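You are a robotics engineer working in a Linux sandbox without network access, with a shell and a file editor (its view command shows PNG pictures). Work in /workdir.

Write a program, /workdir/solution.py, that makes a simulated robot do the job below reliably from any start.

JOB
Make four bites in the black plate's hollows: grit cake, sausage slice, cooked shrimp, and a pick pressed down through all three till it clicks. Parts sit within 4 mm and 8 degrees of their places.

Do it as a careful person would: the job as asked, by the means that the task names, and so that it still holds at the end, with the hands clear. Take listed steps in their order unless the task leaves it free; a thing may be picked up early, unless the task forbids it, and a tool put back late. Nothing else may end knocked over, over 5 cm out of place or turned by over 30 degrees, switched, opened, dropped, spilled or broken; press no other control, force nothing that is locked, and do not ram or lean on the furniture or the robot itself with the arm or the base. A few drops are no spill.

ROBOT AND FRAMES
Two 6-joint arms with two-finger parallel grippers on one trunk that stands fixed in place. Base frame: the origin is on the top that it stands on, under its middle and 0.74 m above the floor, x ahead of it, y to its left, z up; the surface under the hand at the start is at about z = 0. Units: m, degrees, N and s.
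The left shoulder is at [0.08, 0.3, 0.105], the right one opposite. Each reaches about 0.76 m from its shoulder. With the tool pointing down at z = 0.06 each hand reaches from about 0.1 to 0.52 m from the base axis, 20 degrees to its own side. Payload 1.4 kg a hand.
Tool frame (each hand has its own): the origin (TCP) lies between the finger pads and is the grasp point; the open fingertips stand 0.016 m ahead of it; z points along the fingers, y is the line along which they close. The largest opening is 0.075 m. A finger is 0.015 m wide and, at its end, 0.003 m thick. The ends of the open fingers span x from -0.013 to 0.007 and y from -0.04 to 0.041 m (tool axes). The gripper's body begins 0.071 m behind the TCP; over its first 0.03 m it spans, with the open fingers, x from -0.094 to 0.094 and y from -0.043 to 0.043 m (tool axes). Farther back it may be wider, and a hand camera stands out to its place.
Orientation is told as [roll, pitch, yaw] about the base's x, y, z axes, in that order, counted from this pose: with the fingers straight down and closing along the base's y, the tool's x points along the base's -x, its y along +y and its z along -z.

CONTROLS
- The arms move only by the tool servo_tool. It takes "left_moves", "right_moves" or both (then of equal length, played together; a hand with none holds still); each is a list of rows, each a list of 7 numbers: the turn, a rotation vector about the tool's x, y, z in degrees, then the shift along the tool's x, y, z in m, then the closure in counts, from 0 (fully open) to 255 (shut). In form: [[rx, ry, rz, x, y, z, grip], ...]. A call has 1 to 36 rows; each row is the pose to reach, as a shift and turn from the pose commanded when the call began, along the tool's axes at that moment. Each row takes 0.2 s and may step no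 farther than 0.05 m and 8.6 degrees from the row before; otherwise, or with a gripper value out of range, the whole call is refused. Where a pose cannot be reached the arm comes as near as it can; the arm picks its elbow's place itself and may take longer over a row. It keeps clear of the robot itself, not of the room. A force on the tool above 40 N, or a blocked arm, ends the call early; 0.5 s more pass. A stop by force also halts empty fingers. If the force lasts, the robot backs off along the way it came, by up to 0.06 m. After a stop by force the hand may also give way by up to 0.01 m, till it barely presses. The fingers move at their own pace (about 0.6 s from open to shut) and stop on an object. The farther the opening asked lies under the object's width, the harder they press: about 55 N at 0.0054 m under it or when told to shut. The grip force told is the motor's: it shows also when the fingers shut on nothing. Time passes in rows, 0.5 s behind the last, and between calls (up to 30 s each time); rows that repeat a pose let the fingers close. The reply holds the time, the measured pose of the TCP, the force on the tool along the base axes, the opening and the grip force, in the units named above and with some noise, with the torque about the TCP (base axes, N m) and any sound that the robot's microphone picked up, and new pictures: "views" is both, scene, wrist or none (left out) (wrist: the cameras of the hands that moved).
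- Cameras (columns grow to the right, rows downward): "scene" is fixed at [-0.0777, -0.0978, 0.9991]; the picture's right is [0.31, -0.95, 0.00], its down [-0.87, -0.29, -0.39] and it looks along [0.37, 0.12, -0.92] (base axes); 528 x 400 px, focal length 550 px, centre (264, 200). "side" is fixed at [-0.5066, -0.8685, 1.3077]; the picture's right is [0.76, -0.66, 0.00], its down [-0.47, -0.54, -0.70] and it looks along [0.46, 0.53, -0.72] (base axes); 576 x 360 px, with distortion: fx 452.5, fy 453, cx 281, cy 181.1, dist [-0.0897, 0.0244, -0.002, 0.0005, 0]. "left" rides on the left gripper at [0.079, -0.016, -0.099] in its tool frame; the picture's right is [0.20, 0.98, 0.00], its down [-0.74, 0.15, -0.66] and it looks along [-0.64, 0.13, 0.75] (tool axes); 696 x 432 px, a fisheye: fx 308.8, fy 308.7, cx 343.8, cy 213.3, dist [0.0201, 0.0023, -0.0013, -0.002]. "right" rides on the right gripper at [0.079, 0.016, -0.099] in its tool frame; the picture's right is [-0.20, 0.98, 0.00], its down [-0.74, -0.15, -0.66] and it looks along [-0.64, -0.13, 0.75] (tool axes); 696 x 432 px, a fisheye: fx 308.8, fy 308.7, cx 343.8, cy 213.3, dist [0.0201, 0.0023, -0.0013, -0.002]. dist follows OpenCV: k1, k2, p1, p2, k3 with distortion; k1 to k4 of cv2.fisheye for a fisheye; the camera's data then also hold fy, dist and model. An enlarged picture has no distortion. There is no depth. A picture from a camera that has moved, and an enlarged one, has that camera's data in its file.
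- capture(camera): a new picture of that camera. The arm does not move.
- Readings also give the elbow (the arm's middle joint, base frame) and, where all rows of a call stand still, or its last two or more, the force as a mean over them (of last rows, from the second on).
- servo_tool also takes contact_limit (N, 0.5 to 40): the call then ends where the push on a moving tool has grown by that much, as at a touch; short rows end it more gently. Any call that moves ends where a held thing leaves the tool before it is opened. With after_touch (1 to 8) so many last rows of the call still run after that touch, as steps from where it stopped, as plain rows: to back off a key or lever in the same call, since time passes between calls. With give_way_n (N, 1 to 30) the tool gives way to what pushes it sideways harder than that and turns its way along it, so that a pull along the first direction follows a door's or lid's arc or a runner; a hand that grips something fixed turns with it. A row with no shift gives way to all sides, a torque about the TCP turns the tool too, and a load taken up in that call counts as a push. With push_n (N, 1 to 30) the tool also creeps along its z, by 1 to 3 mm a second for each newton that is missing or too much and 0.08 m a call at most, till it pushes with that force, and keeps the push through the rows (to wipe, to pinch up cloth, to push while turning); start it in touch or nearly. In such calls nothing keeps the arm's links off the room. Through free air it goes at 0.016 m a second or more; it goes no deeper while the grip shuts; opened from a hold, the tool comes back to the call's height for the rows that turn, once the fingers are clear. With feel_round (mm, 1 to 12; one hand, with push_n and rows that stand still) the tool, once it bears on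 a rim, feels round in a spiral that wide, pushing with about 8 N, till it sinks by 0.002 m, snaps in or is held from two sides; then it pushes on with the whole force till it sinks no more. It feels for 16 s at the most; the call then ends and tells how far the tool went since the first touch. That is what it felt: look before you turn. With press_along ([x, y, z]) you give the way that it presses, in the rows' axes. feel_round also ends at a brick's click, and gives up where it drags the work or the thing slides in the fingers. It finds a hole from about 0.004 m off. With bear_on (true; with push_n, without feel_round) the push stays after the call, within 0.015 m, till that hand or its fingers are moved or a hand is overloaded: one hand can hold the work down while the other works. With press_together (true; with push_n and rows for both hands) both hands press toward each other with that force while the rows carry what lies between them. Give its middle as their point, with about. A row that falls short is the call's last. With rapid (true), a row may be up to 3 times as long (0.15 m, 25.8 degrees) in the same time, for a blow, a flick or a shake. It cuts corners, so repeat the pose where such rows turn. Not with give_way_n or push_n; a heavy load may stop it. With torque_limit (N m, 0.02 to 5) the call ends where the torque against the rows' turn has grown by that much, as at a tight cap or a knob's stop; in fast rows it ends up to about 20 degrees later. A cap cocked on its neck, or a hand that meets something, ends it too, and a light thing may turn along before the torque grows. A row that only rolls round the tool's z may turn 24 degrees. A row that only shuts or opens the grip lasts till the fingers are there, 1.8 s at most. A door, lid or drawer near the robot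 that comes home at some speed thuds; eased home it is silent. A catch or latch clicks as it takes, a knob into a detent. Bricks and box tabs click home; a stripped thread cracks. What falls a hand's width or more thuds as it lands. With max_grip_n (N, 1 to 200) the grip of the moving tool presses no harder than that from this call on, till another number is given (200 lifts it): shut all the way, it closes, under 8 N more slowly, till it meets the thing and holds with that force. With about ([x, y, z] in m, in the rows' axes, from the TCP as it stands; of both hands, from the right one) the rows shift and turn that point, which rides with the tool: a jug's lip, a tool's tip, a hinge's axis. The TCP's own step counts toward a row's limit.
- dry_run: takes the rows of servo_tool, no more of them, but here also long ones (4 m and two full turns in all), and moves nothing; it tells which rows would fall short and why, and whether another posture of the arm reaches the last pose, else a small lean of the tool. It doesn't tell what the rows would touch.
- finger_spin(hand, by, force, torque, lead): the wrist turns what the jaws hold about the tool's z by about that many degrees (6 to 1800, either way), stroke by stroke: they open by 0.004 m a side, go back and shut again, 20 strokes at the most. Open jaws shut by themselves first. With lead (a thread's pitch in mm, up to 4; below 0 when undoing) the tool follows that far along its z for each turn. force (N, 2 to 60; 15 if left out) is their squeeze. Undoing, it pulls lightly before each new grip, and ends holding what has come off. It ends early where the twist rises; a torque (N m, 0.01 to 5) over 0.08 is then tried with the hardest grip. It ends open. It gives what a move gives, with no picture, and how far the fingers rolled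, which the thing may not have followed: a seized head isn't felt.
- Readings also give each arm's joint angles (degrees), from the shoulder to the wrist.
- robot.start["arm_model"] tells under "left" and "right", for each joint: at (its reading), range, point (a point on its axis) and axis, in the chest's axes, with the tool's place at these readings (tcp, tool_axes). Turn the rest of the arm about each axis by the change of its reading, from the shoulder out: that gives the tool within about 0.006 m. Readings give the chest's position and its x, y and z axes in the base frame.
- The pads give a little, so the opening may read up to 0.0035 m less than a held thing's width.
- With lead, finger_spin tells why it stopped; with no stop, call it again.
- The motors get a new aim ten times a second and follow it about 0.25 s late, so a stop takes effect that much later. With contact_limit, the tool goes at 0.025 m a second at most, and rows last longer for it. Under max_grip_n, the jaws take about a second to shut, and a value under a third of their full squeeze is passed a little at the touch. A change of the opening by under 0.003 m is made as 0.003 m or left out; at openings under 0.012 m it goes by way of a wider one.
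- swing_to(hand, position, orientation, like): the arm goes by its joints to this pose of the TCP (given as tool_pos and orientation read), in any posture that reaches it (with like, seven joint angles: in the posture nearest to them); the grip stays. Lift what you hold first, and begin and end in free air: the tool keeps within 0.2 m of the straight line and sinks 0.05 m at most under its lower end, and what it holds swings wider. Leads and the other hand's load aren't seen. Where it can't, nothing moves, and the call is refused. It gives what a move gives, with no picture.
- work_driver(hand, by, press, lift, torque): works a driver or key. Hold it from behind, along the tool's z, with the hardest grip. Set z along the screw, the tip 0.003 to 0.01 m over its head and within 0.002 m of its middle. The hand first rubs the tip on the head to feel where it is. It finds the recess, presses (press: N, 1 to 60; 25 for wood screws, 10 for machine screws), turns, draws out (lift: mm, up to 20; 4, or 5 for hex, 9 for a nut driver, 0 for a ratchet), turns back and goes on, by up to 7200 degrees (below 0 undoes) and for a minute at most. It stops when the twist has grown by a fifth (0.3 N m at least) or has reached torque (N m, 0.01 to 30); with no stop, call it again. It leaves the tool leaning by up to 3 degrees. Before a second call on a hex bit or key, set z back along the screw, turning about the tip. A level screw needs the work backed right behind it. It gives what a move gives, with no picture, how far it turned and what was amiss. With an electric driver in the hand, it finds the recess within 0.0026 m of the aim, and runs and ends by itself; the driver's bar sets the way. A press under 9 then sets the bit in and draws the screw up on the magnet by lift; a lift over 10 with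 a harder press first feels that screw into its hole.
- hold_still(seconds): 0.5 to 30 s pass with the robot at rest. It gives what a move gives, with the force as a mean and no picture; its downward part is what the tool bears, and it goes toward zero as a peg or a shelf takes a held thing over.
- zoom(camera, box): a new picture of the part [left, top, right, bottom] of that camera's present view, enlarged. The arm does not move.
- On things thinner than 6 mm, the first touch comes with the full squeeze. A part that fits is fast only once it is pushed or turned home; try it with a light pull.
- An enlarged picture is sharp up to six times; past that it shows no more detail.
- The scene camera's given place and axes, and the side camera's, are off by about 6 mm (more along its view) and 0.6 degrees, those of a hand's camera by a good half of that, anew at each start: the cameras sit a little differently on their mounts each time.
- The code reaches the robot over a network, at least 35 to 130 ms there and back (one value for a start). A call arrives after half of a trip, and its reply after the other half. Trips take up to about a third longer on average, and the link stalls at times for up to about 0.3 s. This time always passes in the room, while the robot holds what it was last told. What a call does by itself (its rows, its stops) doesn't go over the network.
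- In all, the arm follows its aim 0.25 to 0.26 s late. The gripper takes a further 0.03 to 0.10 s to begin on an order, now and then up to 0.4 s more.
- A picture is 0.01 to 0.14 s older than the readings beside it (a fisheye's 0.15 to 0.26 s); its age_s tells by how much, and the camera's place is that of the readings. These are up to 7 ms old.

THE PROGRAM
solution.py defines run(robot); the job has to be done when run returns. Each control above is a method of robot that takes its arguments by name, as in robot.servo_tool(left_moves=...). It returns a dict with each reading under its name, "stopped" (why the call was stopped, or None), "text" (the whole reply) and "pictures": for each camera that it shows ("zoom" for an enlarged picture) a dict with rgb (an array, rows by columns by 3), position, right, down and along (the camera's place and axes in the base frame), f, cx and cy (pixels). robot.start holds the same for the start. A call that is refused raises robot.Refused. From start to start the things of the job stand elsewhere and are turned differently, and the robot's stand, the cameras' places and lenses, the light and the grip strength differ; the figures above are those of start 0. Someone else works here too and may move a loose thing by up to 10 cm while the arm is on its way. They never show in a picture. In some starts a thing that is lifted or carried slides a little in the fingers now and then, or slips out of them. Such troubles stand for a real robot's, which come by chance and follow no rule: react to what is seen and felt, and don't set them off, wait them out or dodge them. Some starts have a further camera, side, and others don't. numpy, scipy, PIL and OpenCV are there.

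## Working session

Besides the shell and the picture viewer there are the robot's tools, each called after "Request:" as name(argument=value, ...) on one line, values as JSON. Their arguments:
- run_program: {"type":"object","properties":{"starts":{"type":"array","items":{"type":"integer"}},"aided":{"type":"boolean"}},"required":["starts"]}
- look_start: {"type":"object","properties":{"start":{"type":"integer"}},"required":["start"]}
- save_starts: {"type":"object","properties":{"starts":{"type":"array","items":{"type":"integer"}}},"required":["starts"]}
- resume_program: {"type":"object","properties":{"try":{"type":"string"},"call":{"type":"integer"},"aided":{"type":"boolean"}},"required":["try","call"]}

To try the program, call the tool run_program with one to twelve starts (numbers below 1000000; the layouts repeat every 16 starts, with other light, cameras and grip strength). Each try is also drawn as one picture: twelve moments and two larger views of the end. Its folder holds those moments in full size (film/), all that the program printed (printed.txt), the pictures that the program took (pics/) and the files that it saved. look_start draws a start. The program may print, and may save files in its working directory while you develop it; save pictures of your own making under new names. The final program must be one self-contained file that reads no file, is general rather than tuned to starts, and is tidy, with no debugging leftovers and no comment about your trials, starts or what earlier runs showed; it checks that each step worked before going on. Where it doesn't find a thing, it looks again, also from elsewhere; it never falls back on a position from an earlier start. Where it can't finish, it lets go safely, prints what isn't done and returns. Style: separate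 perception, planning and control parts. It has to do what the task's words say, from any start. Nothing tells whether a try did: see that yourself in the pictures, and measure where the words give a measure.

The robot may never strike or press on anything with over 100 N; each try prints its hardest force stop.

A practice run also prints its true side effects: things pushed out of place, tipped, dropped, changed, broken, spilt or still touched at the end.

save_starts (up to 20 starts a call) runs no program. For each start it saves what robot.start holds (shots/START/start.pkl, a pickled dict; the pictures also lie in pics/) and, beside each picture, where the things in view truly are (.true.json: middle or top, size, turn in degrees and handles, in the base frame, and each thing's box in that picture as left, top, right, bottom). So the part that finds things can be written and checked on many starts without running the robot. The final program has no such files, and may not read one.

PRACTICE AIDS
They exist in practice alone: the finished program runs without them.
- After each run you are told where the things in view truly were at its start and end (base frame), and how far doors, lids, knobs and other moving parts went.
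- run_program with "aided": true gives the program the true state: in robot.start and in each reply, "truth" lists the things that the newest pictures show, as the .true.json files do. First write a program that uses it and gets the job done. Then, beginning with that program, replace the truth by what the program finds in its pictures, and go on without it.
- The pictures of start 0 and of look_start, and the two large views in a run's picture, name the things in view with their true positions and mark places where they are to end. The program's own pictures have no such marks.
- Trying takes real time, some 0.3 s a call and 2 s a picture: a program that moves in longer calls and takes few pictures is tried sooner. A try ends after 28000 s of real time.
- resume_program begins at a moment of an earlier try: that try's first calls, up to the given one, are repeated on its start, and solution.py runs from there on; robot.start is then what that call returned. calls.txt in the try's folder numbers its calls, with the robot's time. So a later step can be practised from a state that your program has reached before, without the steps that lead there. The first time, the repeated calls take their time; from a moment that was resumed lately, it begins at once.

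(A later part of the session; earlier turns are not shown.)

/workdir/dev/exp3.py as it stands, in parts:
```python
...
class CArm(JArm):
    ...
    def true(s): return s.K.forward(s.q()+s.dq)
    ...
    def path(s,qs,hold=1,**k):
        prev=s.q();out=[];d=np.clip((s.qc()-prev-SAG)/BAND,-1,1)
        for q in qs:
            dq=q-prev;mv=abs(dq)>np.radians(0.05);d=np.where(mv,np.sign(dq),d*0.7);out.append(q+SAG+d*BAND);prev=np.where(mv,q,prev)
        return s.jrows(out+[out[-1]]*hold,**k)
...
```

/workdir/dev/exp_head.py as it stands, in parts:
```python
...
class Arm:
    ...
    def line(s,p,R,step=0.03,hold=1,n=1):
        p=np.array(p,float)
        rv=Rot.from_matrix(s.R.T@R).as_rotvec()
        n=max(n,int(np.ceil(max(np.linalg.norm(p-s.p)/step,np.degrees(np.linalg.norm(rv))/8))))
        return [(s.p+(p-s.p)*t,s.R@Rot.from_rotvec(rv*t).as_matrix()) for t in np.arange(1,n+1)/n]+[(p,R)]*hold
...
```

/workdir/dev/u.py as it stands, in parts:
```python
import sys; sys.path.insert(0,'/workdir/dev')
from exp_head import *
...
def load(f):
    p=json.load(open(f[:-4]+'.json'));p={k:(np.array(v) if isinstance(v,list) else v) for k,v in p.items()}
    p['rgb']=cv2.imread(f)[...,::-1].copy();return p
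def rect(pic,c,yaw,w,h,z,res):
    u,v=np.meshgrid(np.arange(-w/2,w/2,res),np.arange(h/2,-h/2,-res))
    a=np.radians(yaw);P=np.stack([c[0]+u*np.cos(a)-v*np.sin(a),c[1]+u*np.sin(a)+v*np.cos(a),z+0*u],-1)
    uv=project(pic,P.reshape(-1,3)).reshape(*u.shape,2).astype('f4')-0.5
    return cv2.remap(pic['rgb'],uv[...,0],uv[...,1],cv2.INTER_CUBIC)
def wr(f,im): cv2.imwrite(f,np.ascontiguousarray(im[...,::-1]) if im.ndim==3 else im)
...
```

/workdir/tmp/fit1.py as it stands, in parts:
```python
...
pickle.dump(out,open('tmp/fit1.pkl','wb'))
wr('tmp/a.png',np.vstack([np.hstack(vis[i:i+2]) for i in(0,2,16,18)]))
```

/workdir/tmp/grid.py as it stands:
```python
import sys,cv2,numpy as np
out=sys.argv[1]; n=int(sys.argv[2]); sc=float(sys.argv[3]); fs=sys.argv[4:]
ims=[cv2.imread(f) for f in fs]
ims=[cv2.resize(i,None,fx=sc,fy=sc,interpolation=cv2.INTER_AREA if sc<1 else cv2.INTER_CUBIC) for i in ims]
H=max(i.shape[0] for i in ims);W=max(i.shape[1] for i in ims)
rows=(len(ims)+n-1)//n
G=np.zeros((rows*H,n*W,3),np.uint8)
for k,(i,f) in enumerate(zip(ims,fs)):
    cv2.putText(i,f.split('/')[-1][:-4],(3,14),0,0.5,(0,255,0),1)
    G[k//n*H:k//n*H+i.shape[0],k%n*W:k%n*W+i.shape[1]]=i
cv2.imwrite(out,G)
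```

```bash
cd /workdir && python tmp/grid.py tmp/m0.png 3 1 $(for s in 0 1 2 3 4 5 6 7 8; do echo shots/$s/pics/000_scene.png; done); python tmp/grid.py tmp/m1.png 3 1 $(for s in 9 10 11 12 13 14 15; do echo shots/$s/pics/000_scene.png; done) shots/0/pics/000_side.png; python - <<'E'
import pickle,sys
sys.path.insert(0,'dev')
L=pickle.load(open('runs/010_start0/log.pkl','rb'))
for l in L:
    if 'snap' in l['r']['text']: print({k:v for k,v in l['r'].items() if k not in('text','truth','pictures') and not k.startswith(('left','right'))})
for s in range(16):
    st=pickle.load(open(f'shots/{s}/start.pkl','rb'));p=st['pictures']['scene']
    print(s,list(st['pictures']),p['position'].round(2),p['along'].round(2),round(p['f']),p['rgb'].shape,p.get('model'),st['pictures']['left']['rgb'].shape,round(st['pictures']['left']['f']),st['chest position'])
E
```

```text
{'stopped': None, 'clock': 142.8, 'chest position': [0.0001, -0.0001, 0.1051], 'chest axes': [[1.0, 0.0, 0.0001], [0.0, 1.0, 0.0], [-0.0001, 0.0, 1.0]], 'heard': 'snap'}
0 ['scene', 'right', 'left', 'side'] [-0.08 -0.1   1.  ] [ 0.37  0.12 -0.92] 550 (400, 528, 3) None (432, 696, 3) 309 [0.0001, -0.0001, 0.1051]
1 ['scene', 'right', 'left', 'side'] [ 0.34 -0.02  1.02] [-0.07 -0.05 -1.  ] 442 (400, 528, 3) None (432, 696, 3) 309 [-0.0001, 0.0001, 0.105]
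2 ['scene', 'right', 'left', 'side'] [-0.15  0.29  1.4 ] [ 0.32 -0.08 -0.94] 550 (400, 528, 3) None (432, 696, 3) 309 [-0.0, 0.0001, 0.1049]
3 ['scene', 'right', 'left', 'side'] [-0.11  0.44  1.31] [ 0.28 -0.28 -0.92] 550 (400, 528, 3) None (432, 696, 3) 309 [0.0001, -0.0001, 0.1048]
4 ['scene', 'right', 'left', 'side'] [ 0.1  -0.2   1.09] [ 0.21  0.05 -0.98] 537 (400, 528, 3) None (432, 696, 3) 309 [-0.0001, 0.0002, 0.105]
5 ['scene', 'right', 'left', 'side'] [0.04 0.33 1.03] [ 0.32 -0.16 -0.94] 550 (400, 528, 3) None (432, 696, 3) 309 [-0.0, 0.0, 0.1051]
6 ['scene', 'right', 'left', 'side'] [-0.11  0.18  1.37] [ 0.34 -0.04 -0.94] 550 (400, 528, 3) None (432, 696, 3) 309 [0.0001, -0.0, 0.1048]
7 ['scene', 'right', 'left', 'side'] [ 0.08 -0.08  1.  ] [ 0.3   0.12 -0.95] 550 (400, 528, 3) None (432, 696, 3) 309 [-0.0002, -0.0001, 0.1051]
8 ['scene', 'right', 'left', 'side'] [0.35 0.01 1.04] [-0.02  0.06 -1.  ] 400 (400, 528, 3) None (432, 696, 3) 309 [0.0, -0.0001, 0.105]
9 ['scene', 'right', 'left', 'side'] [0.39 0.27 1.43] [-0.07 -0.09 -0.99] 550 (400, 528, 3) None (432, 696, 3) 309 [-0.0002, 0.0002, 0.105]
10 ['scene', 'right', 'left', 'side'] [ 0.13 -0.09  1.01] [ 0.22  0.13 -0.97] 480 (400, 528, 3) None (432, 696, 3) 309 [0.0001, -0.0001, 0.105]
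11 ['scene', 'right', 'left', 'side'] [0.03 0.1  1.07] [ 0.27 -0.14 -0.95] 489 (400, 528, 3) None (432, 696, 3) 309 [0.0001, -0.0, 0.105]
12 ['scene', 'right', 'left', 'side'] [ 0.05 -0.1   1.02] [ 0.26  0.1  -0.96] 466 (400, 528, 3) None (432, 696, 3) 309 [-0.0001, -0.0002, 0.105]
13 ['scene', 'right', 'left', 'side'] [-0.02 -0.31  1.36] [ 0.27  0.17 -0.95] 550 (400, 528, 3) None (432, 696, 3) 309 [-0.0001, 0.0, 0.1051]
14 ['scene', 'right', 'left', 'side'] [-0.03 -0.02  0.98] [ 0.34  0.03 -0.94] 506 (400, 528, 3) None (432, 696, 3) 309 [-0.0001, -0.0002, 0.1051]
15 ['scene', 'right', 'left', 'side'] [0.41 0.25 1.07] [-0.13 -0.11 -0.99] 417 (400, 528, 3) None (432, 696, 3) 309 [0.0, -0.0, 0.1052]
```

View /workdir/tmp/m0.png

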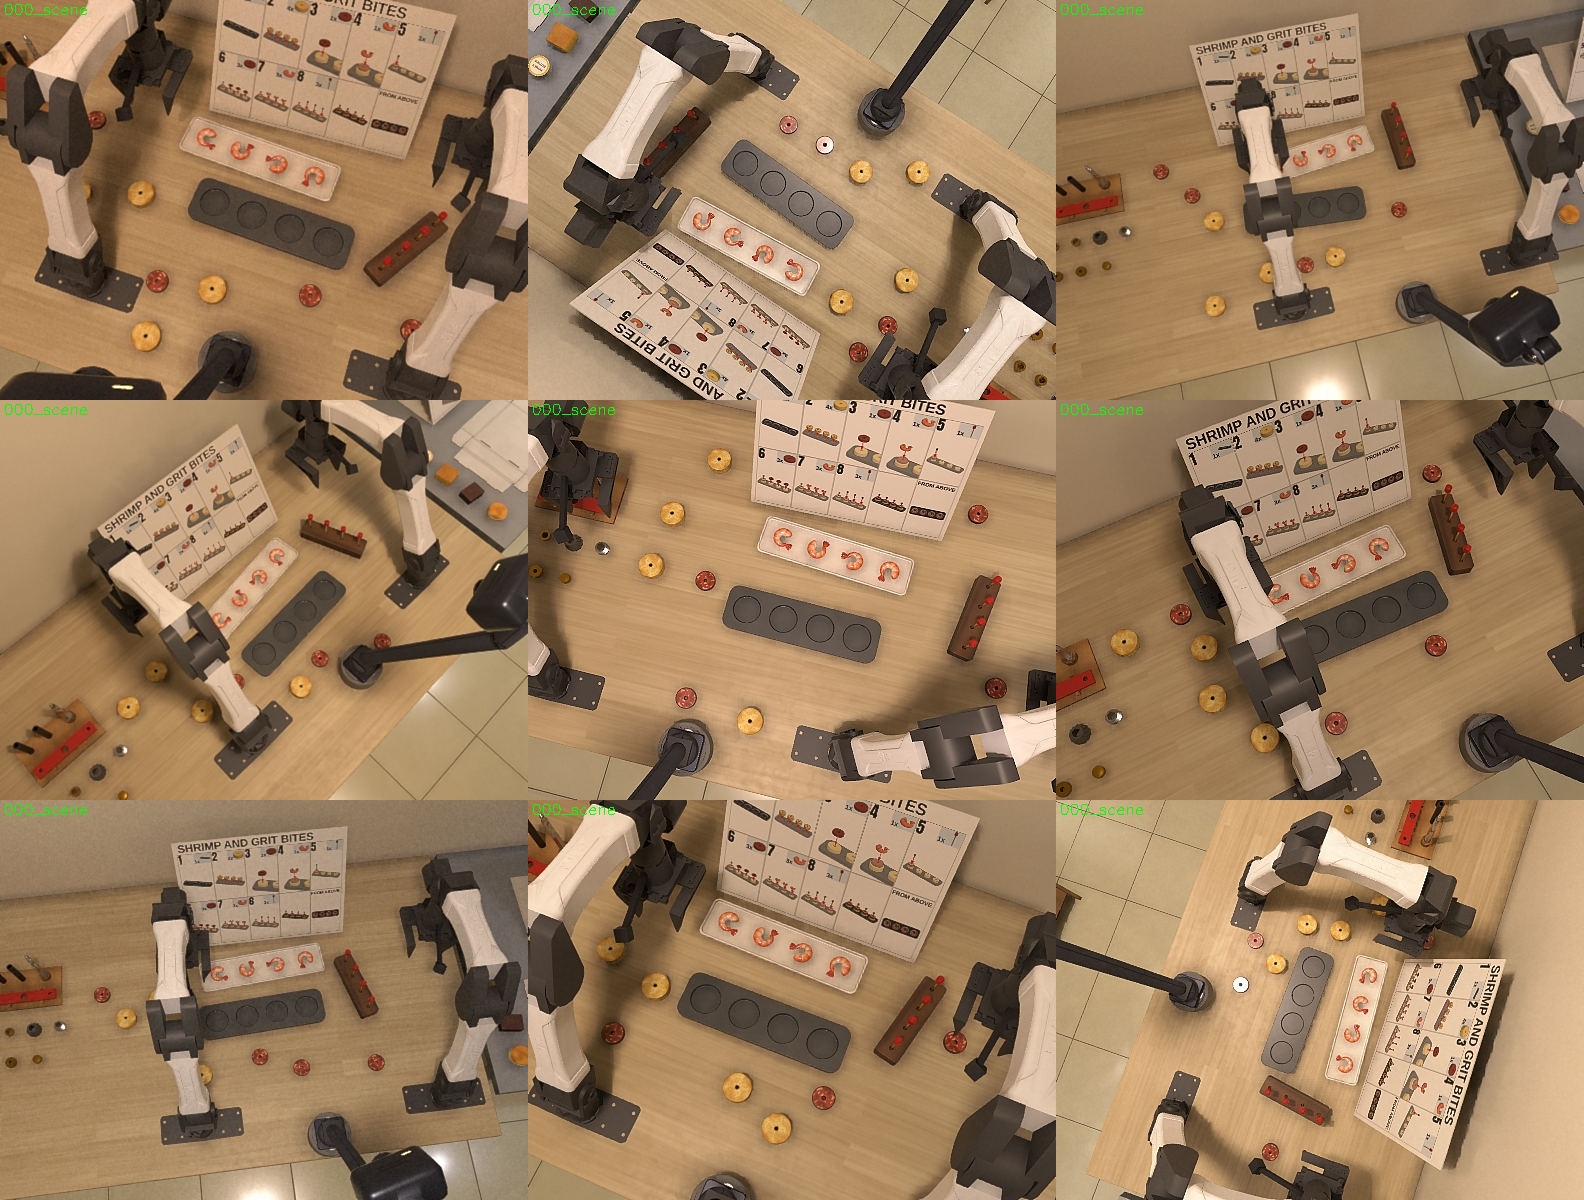

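View /workdir/tmp/m1.png

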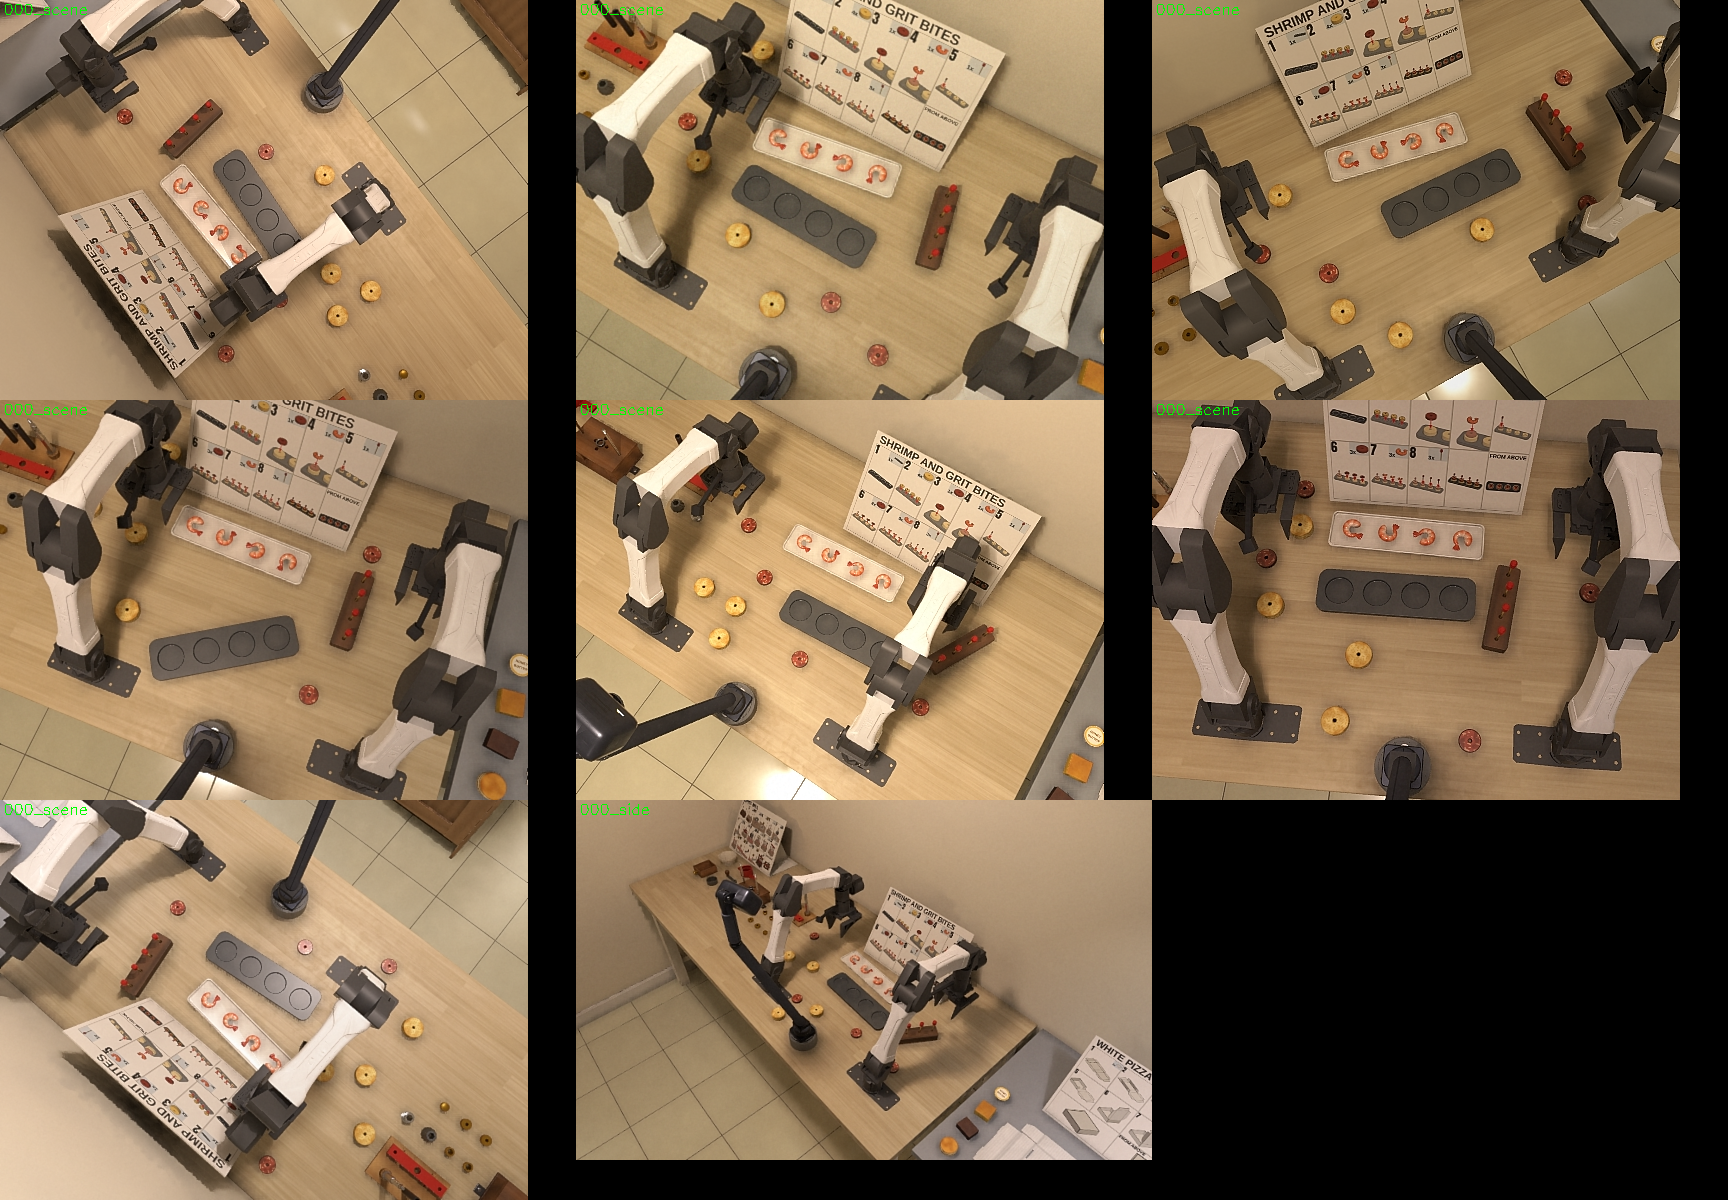

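```bash
cd /workdir && cat > tmp/t.py <<'E'
import sys; sys.path.insert(0,'/workdir/dev')
from u import *
ims=[]
for s in (1,8,9,13,15,6):
    st=pickle.load(open(f'shots/{s}/start.pkl','rb'));p=st['pictures']['scene']
    im=rect(p,[0.3,0.05],-90,1.3,1.0,0,0.0018).copy()
    for x in np.arange(-0.2,0.81,0.1):
        v=int((0.8-x)/0.0018);cv2.line(im,(0,v),(8,v),(0,0,255),1);cv2.putText(im,'%.1f'%x,(10,v+4),0,.4,(0,0,255))
        for y in np.arange(-0.6,0.71,0.1): cv2.circle(im,(int((0.7-y)/0.0018),v),1,(0,0,255),-1)
    cv2.putText(im,str(s),(50,20),0,.7,(0,255,0),2);ims.append(im)
wr('tmp/a.png',np.vstack([np.hstack(ims[i:i+2]) for i in (0,2,4)]))
E
python tmp/t.py
```

```text
(no output)
```

View /workdir/tmp/a.png

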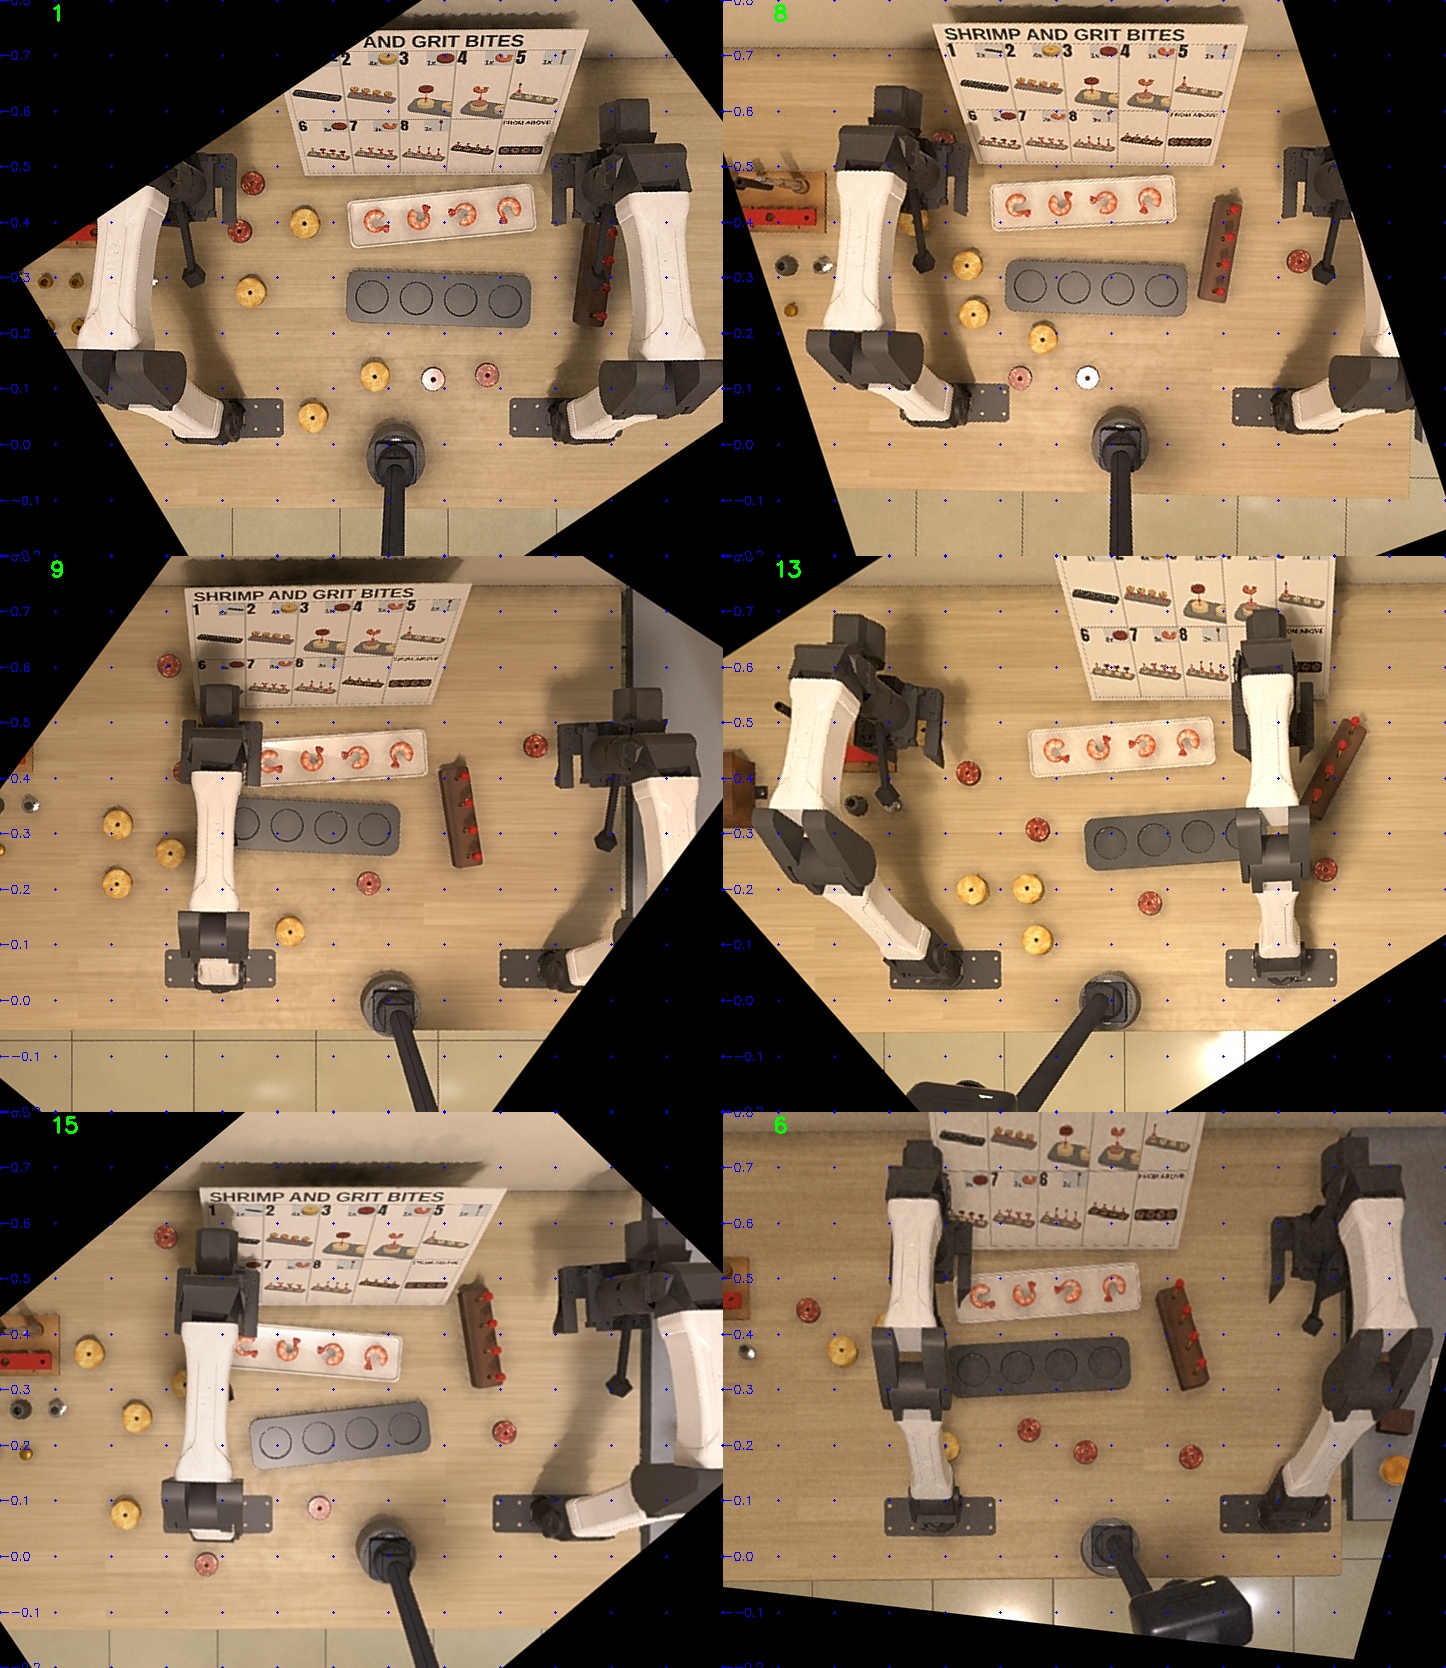

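```bash
cd /workdir && cat > tmp/t.py <<'E'
import sys; sys.path.insert(0,'/workdir/dev')
from u import *
L=pickle.load(open('runs/007_start0/log.pkl','rb'))
g=lambda i:list(L[i]['r']['pictures'].values())[0]['rgb']
a=np.hstack([g(i)[:300,130:600] for i in(4,35,69)]);b=np.hstack([g(i)[:300,130:600] for i in(30,63,92)])
c=np.hstack([cv2.resize(g(i),(470,470),interpolation=cv2.INTER_AREA) for i in(24,57,86)])
L=pickle.load(open('runs/008_start0/log.pkl','rb'));z=[i for i,l in enumerate(L) if l['tag']=='zoom'];print(z)
d=np.hstack([cv2.resize(g(i),(470,470),interpolation=cv2.INTER_AREA) for i in(z[0],z[2],z[4])])
wr('tmp/a.png',np.vstack([a,b,c,d]))
E
python tmp/t.py
```

```text
[3, 8, 11, 17, 23, 29, 72, 78]
```

View /workdir/tmp/a.png

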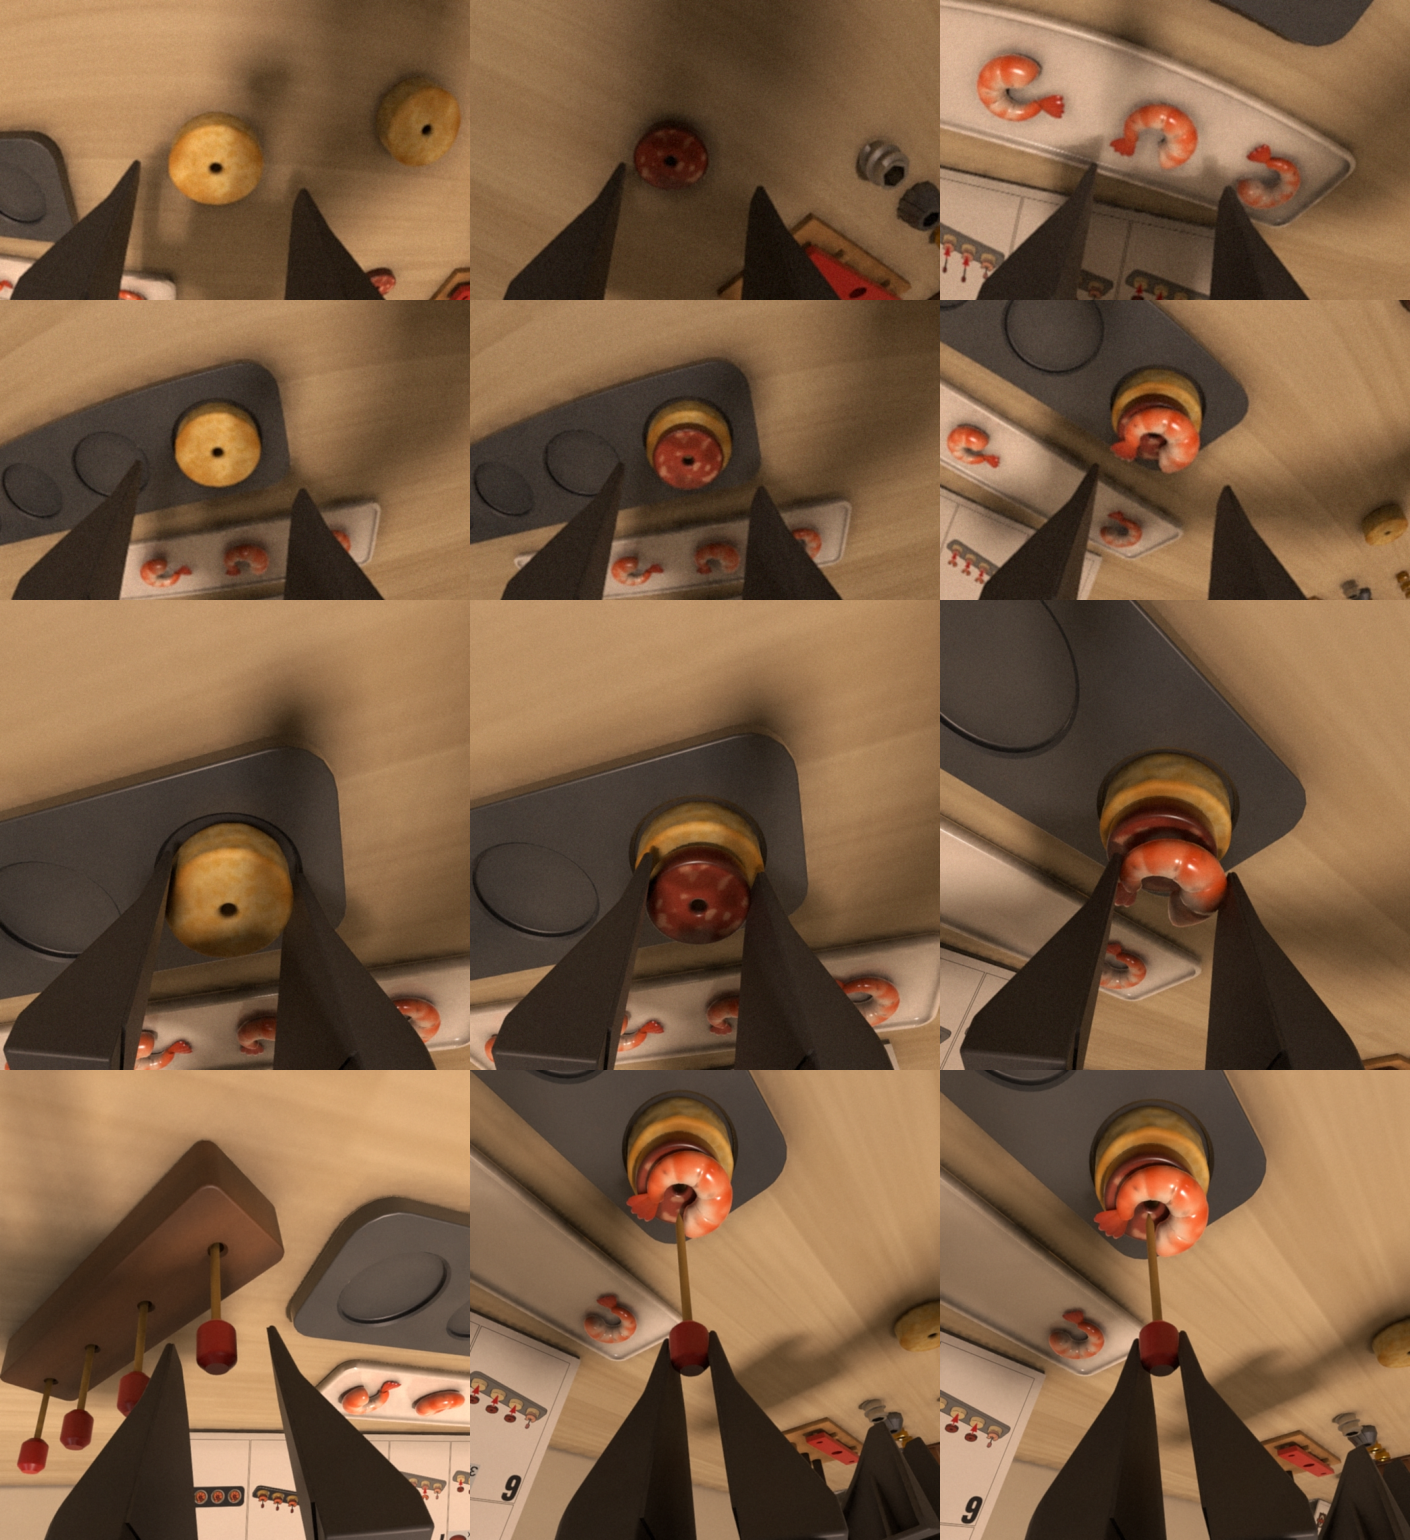

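Request:
save_starts(starts=[16,17,18,19,20,21,22,23,24,25,26,27,28,29,30,31,32,33,34,35])

```text
shots/16: start.pkl, pics/000_scene.true.json, pics/000_right.true.json, pics/000_left.true.json, pics/000_side.true.json
shots/17: start.pkl, pics/000_scene.true.json, pics/000_right.true.json, pics/000_left.true.json, pics/000_side.true.json
shots/18: start.pkl, pics/000_scene.true.json, pics/000_right.true.json, pics/000_left.true.json, pics/000_side.true.json
shots/19: start.pkl, pics/000_scene.true.json, pics/000_right.true.json, pics/000_left.true.json, pics/000_side.true.json
shots/20: start.pkl, pics/000_scene.true.json, pics/000_right.true.json, pics/000_left.true.json, pics/000_side.true.json
shots/21: start.pkl, pics/000_scene.true.json, pics/000_right.true.json, pics/000_left.true.json, pics/000_side.true.json
shots/22: start.pkl, pics/000_scene.true.json, pics/000_right.true.json, pics/000_left.true.json, pics/000_side.true.json
shots/23: start.pkl, pics/000_scene.true.json, pics/000_right.true.json, pics/000_left.true.json, pics/000_side.true.json
shots/24: start.pkl, pics/000_scene.true.json, pics/000_right.true.json, pics/000_left.true.json, pics/000_side.true.json
shots/25: start.pkl, pics/000_scene.true.json, pics/000_right.true.json, pics/000_left.true.json, pics/000_side.true.json
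shots/26: start.pkl, pics/000_scene.true.json, pics/000_right.true.json, pics/000_left.true.json, pics/000_side.true.json
shots/27: start.pkl, pics/000_scene.true.json, pics/000_right.true.json, pics/000_left.true.json, pics/000_side.true.json
shots/28: start.pkl, pics/000_scene.true.json, pics/000_right.true.json, pics/000_left.true.json, pics/000_side.true.json
shots/29: start.pkl, pics/000_scene.true.json, pics/000_right.true.json, pics/000_left.true.json, pics/000_side.true.json
shots/30: start.pkl, pics/000_scene.true.json, pics/000_right.true.json, pics/000_left.true.json, pics/000_side.true.json
shots/31: start.pkl, pics/000_scene.true.json, pics/000_right.true.json, pics/000_left.true.json, pics/000_side.true.json
shots/32: start.pkl, pics/000_scene.true.json, pics/000_right.true.json, pics/000_left.true.json, pics/000_side.true.json
shots/33: start.pkl, pics/000_scene.true.json, pics/000_right.true.json, pics/000_left.true.json, pics/000_side.true.json
shots/34: start.pkl, pics/000_scene.true.json, pics/000_right.true.json, pics/000_left.true.json, pics/000_side.true.json
shots/35: start.pkl, pics/000_scene.true.json, pics/000_right.true.json, pics/000_left.true.json, pics/000_side.true.json
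```

Request:
save_starts(starts=[36,37,38,39,40,41,42,43,44,45,46,47])

```text
shots/36: start.pkl, pics/000_scene.true.json, pics/000_right.true.json, pics/000_left.true.json, pics/000_side.true.json
shots/37: start.pkl, pics/000_scene.true.json, pics/000_right.true.json, pics/000_left.true.json, pics/000_side.true.json
shots/38: start.pkl, pics/000_scene.true.json, pics/000_right.true.json, pics/000_left.true.json, pics/000_side.true.json
shots/39: start.pkl, pics/000_scene.true.json, pics/000_right.true.json, pics/000_left.true.json, pics/000_side.true.json
shots/40: start.pkl, pics/000_scene.true.json, pics/000_right.true.json, pics/000_left.true.json, pics/000_side.true.json
shots/41: start.pkl, pics/000_scene.true.json, pics/000_right.true.json, pics/000_left.true.json, pics/000_side.true.json
shots/42: start.pkl, pics/000_scene.true.json, pics/000_right.true.json, pics/000_left.true.json, pics/000_side.true.json
shots/43: start.pkl, pics/000_scene.true.json, pics/000_right.true.json, pics/000_left.true.json, pics/000_side.true.json
shots/44: start.pkl, pics/000_scene.true.json, pics/000_right.true.json, pics/000_left.true.json, pics/000_side.true.json
shots/45: start.pkl, pics/000_scene.true.json, pics/000_right.true.json, pics/000_left.true.json, pics/000_side.true.json
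shots/46: start.pkl, pics/000_scene.true.json, pics/000_right.true.json, pics/000_left.true.json, pics/000_side.true.json
shots/47: start.pkl, pics/000_scene.true.json, pics/000_right.true.json, pics/000_left.true.json, pics/000_side.true.json
```

```bash
cd /workdir && cat >> dev/u.py <<'E'
import glob
np.set_printoptions(suppress=True,linewidth=200,precision=3)
def truth(s):
    T={}
    for f in glob.glob(f'/workdir/shots/{s}/pics/*.true.json'):
        for t in json.load(open(f))['things']: T[(t['name'],tuple(t['centre']))]=t
    return list(T.values())
def shot(s): return pickle.load(open(f'/workdir/shots/{s}/start.pkl','rb'))
def tile(ims,n):
    H=max(i.shape[0] for i in ims);W=max(i.shape[1] for i in ims);G=np.zeros((-(-len(ims)//n)*H,n*W,3),'u1')
    for k,i in enumerate(ims): G[k//n*H:k//n*H+i.shape[0],k%n*W:k%n*W+i.shape[1]]=i if i.ndim==3 else i[...,None]
    return G
E
cat > tmp/t.py <<'E'
import sys; sys.path.insert(0,'/workdir/dev')
from u import *
for s in range(48):
    st=shot(s);p=st['pictures']['scene']
    T=truth(s);pl=[t for t in T if 'plate' in t['name']][0]
    if s%16 in(0,15,2): print(s,p['position'].round(2),round(p['f']),pl['centre'],pl['yaw'],sorted(t['centre'][:2] for t in T if 'saus' in t['name']),np.median(p['rgb'].reshape(-1,3),0),np.median(st['pictures']['left']['rgb'].reshape(-1,3),0))
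wr('tmp/a.png',tile([cv2.resize(shot(s)['pictures']['scene']['rgb'],None,fx=.45,fy=.45,interpolation=cv2.INTER_AREA) for s in range(16,48)],7))
E
python tmp/t.py
```

```text
0 [-0.08 -0.1   1.  ] 550 [0.274, 0.011, 0.006] -92.0 [[0.097, 0.176], [0.157, -0.295], [0.161, -0.103], [0.378, 0.432]] [166. 126.  84.] [133.  98.  67.]
2 [-0.15  0.29  1.4 ] 550 [0.306, 0.217, 0.006] 85.0 [[0.16, 0.247], [0.249, -0.028], [0.413, 0.502], [0.501, 0.574]] [158. 126.  88.] [137. 107.  75.]
15 [0.41 0.25 1.07] 417 [0.205, 0.079, 0.006] -84.0 [[-0.029, 0.32], [0.073, 0.116], [0.209, -0.22], [0.563, 0.392]] [187. 161. 127.] [175. 139. 103.]
16 [-0.15  0.16  1.36] 550 [0.274, 0.011, 0.006] -92.0 [[0.097, 0.176], [0.157, -0.295], [0.161, -0.103], [0.378, 0.432]] [141. 115.  80.] [138. 102.  69.]
18 [-0.1   0.22  1.42] 550 [0.306, 0.217, 0.006] 85.0 [[0.16, 0.247], [0.249, -0.028], [0.413, 0.502], [0.501, 0.574]] [189. 155. 111.] [168. 126.  87.]
31 [0.29 0.28 1.43] 550 [0.205, 0.079, 0.006] -84.0 [[-0.029, 0.32], [0.073, 0.116], [0.209, -0.22], [0.563, 0.392]] [147. 122.  84.] [129.  98.  64.]
32 [ 0.04 -0.07  1.04] 550 [0.274, 0.011, 0.006] -92.0 [[0.097, 0.176], [0.157, -0.295], [0.161, -0.103], [0.378, 0.432]] [163. 131.  92.] [131.  97.  65.]
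34 [-0.06  0.27  1.43] 550 [0.306, 0.217, 0.006] 85.0 [[0.16, 0.247], [0.249, -0.028], [0.413, 0.502], [0.501, 0.574]] [145. 114.  83.] [128.  94.  66.]
47 [-0.11  0.06  1.38] 550 [0.205, 0.079, 0.006] -84.0 [[-0.029, 0.32], [0.073, 0.116], [0.209, -0.22], [0.563, 0.392]] [183. 148. 104.] [143. 112.  80.]
```

View /workdir/tmp/a.png

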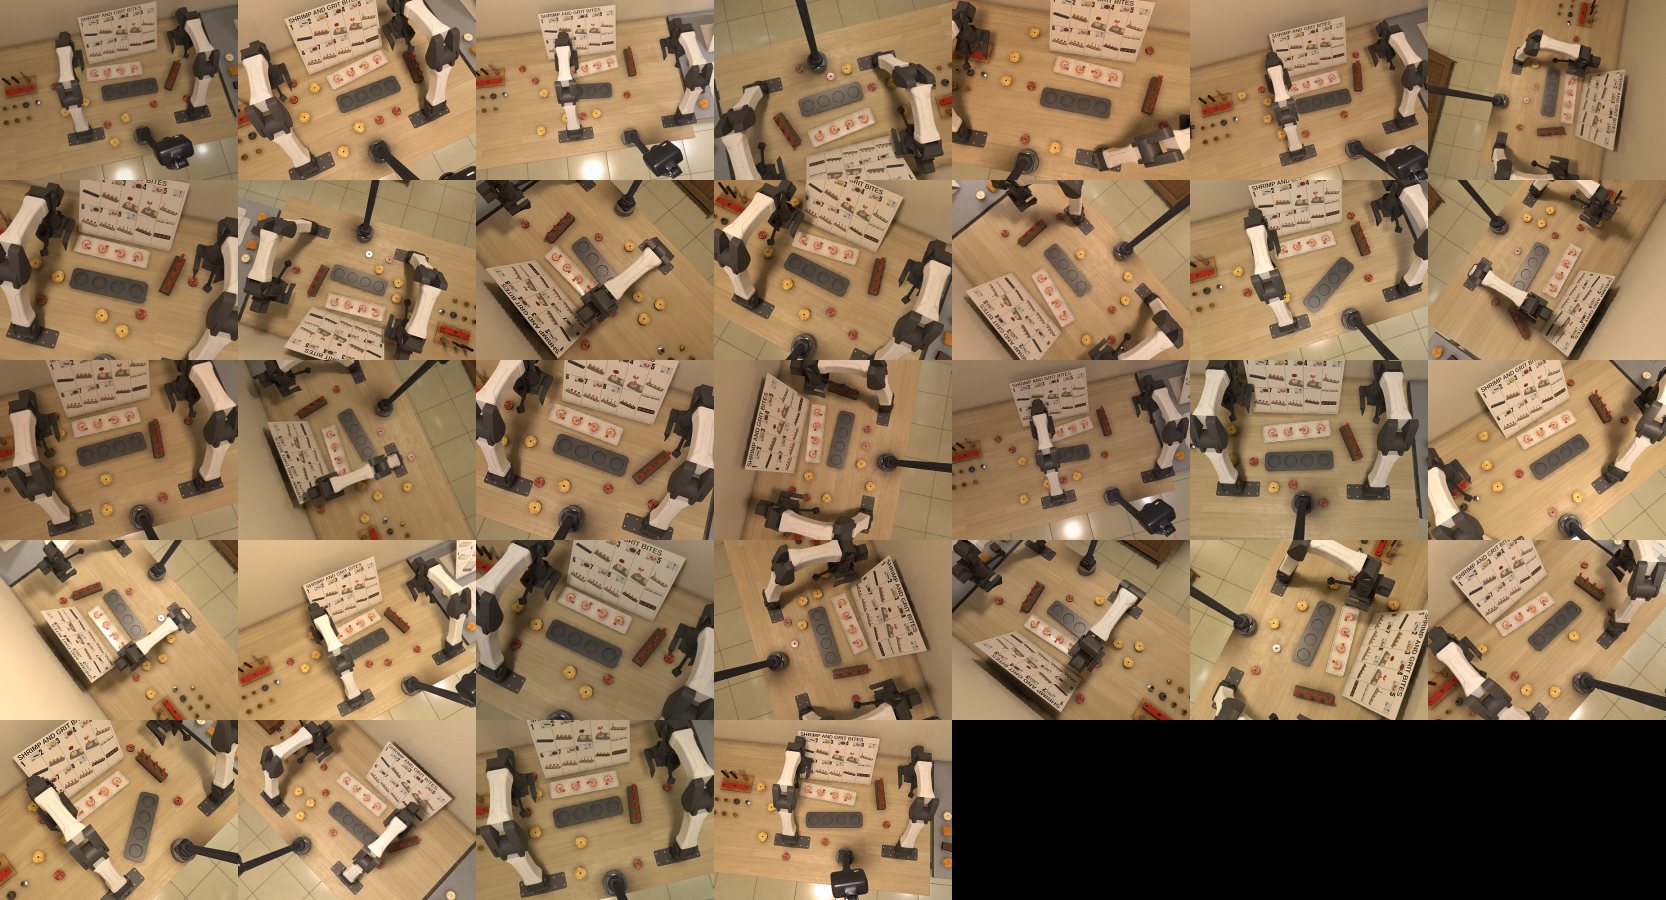

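```bash
cd /workdir && cat runs/003_start4/pics/000_scene.json; echo; cat runs/003_start4/pics/001_zoom.json; echo; grep -n zoom runs/003_start4/solution.py | head -5; cat runs/008_start0/pics/206_zoom.json; echo; cat runs/008_start0/pics/205_right.json; echo; grep -E "grip|shut" runs/007_start0/printed.txt | cut -c1-170; cat > tmp/t.py <<'E'
import sys; sys.path.insert(0,'/workdir/dev')
from u import *
print(shot(0)['arm_model']['left'])
for s in(4,11,20): st=shot(s);print(st['right_tool_pos'],st['right_orientation'],st['right_joint angles'])
S={}
for s in range(48):
    p=shot(s)['pictures']['scene'];T=json.load(open(f'shots/{s}/pics/000_scene.true.json'))['things']
    top=rect(p,[0.25,0.05],0,0.6,1.0,0,0.004).reshape(-1,3).astype(float);top=top[top.sum(1)>0]
    f=lambda c:np.stack([np.log((c[...,0]+4)/(c[...,1]+4)),np.log((c[...,1]+4)/(c[...,2]+4)),np.log(c.mean(-1)+4)],-1)
    w=np.median(f(top),0);S.setdefault('wood',[]).append(w)
    for t in T:
        b=t['box'];im=p['rgb'][b[1]:b[3]+1,b[0]:b[2]+1].astype(float)
        H,W=im.shape[:2]
        if min(H,W)<0.85*max(H,W) and 'plate' not in t['name']:continue
        y,x=np.mgrid[:H,:W];r=np.hypot((y+.5)/H-.5,(x+.5)/W-.5)*2
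        k=(r>0.35)&(r<0.7) if 'plate' not in t['name'] else r<0.15
        if k.sum():S.setdefault(t['name'],[]).append(np.median(f(im[k]),0)-w)
for k,v in S.items():print(k,len(v));print(np.percentile(v,[0,3,10,50,90,100],axis=0).T.round(2))
E
python tmp/t.py
```

```text
{"position": [0.1038, -0.1991, 1.0861], "right": [0.2365, -0.9716, 0.0], "down": [-0.9486, -0.2309, -0.2165], "along": [0.2104, 0.0512, -0.9763], "f": 537.2, "cx": 264.0, "cy": 200.0, "age_s": 0.09}
{"position": [0.1038, -0.1991, 1.0861], "right": [0.2365, -0.9716, 0.0], "down": [-0.9486, -0.2309, -0.2165], "along": [0.2104, 0.0512, -0.9763], "f": 1112.3, "cx": 101.5, "cy": 414.1, "age_s": 0.07}
7:        r=robot.zoom(camera='scene',box=b)
8:        p=r['pictures']['zoom']
{"position": [0.3148, -0.1355, 0.1082], "right": [-0.0651, 0.9848, 0.1609], "down": [-0.1011, -0.1669, 0.9808], "along": [0.9927, 0.0475, 0.1104], "f": 1027.6, "cx": 458.9, "cy": 662.4, "age_s": 0.209}
{"position": [0.3148, -0.1355, 0.1082], "right": [-0.0651, 0.9848, 0.1609], "down": [-0.1011, -0.1669, 0.9808], "along": [0.9927, 0.0475, 0.1105], "f": 308.8, "cx": 343.8, "cy": 213.3, "fy": 308.7, "dist": [0.0201, 0.0023, -0.0013, -0.002], "model": "fisheye", "age_s": 0.196}
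  grip 0 0.0449 3.5 11.6
   shut cake [0.249, 0.272, 0.01] -54.0 0 [0.0, 0.02] tcp [0.2486 0.2727 0.0223] F [0.7, -0.7, 2.3] 0.0449 3.5
  grip 0.074 0.0739 0.0 28.4
  grip 0 0.0383 7.3 45.7
   shut saus [0.374, 0.441, 0.005] -40.0 0 [0.0, 0.01] tcp [0.3773 0.4314 0.0177] F [-1.6, -0.5, 1.1] 0.0383 7.3
  grip 0.062 0.0624 0.1 62.8
  grip 0 0.0389 3.2 77.3
   shut shrimp [0.403, 0.118, 0.011] 6.0 0 [0.004, 0.019] tcp [0.4042 0.1161 0.0202] F [-0.6, -0.6, 2.4] 0.0389 3.2
  grip 0.058 0.0578 0.0 89.9
{'at': [0.5, 24.97, 0.0, 76.36, 80.36, 89.52, 0.68], 'range': [[-148.0, 173.0], [-88.0, 118.0], [0.0, 0.0], [2.0, 175.0], [-88.0, 88.0], [2.0, 178.0], [-118.0, 118.0]], 'point': [[0.06, 0.3, -0.0409], [0.08, 0.2998, 0.0], [0.08, 0.2998, 0.0], [0.1915, 0.2988, 0.2394], [0.4435, 0.2966, 0.25], [0.4808, 0.2963, 0.1749], [0.4402, 0.2964, 0.1408]], 'axis': [[0.0, 0.0, -1.0], [0.0088, 1.0, 0.0], [0.0, 0.0, 0.0], [0.0088, 1.0, 0.0], [0.0088, 1.0, 0.0], [0.9995, -0.0088, -0.0296], [0.0297, 0.0081, 0.9995]], 'slides': [False, False, False, False, False, False, False], 'tcp': [0.3924, 0.2952, 0.0111], 'tool_axes': [[-0.9996, -0.0031, 0.0297], [-0.0033, 1.0, -0.008], [-0.0297, -0.0081, -0.9995]]}
[0.1893, -0.6303, 0.1171] [-0.8, 0.1, -0.4] [-62.1, 21.9, 0.0, 80.1, 77.3, 90.5, -61.7]
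[0.2029, -0.5202, 0.1197] [0.0, 0.4, -0.3] [-49.6, 3.9, 0.0, 101.9, 74.4, 90.3, -49.2]
[0.1894, -0.6302, 0.1173] [-0.8, 0.1, -0.4] [-62.1, 21.9, 0.0, 80.1, 77.3, 90.5, -61.7]Traceback (most recent call last):
  File "/workdir/tmp/t.py", line 12, in <module>
    b=t['box'];im=p['rgb'][b[1]:b[3]+1,b[0]:b[2]+1].astype(float)
      ~^^^^^^^
KeyError: 'box'
```

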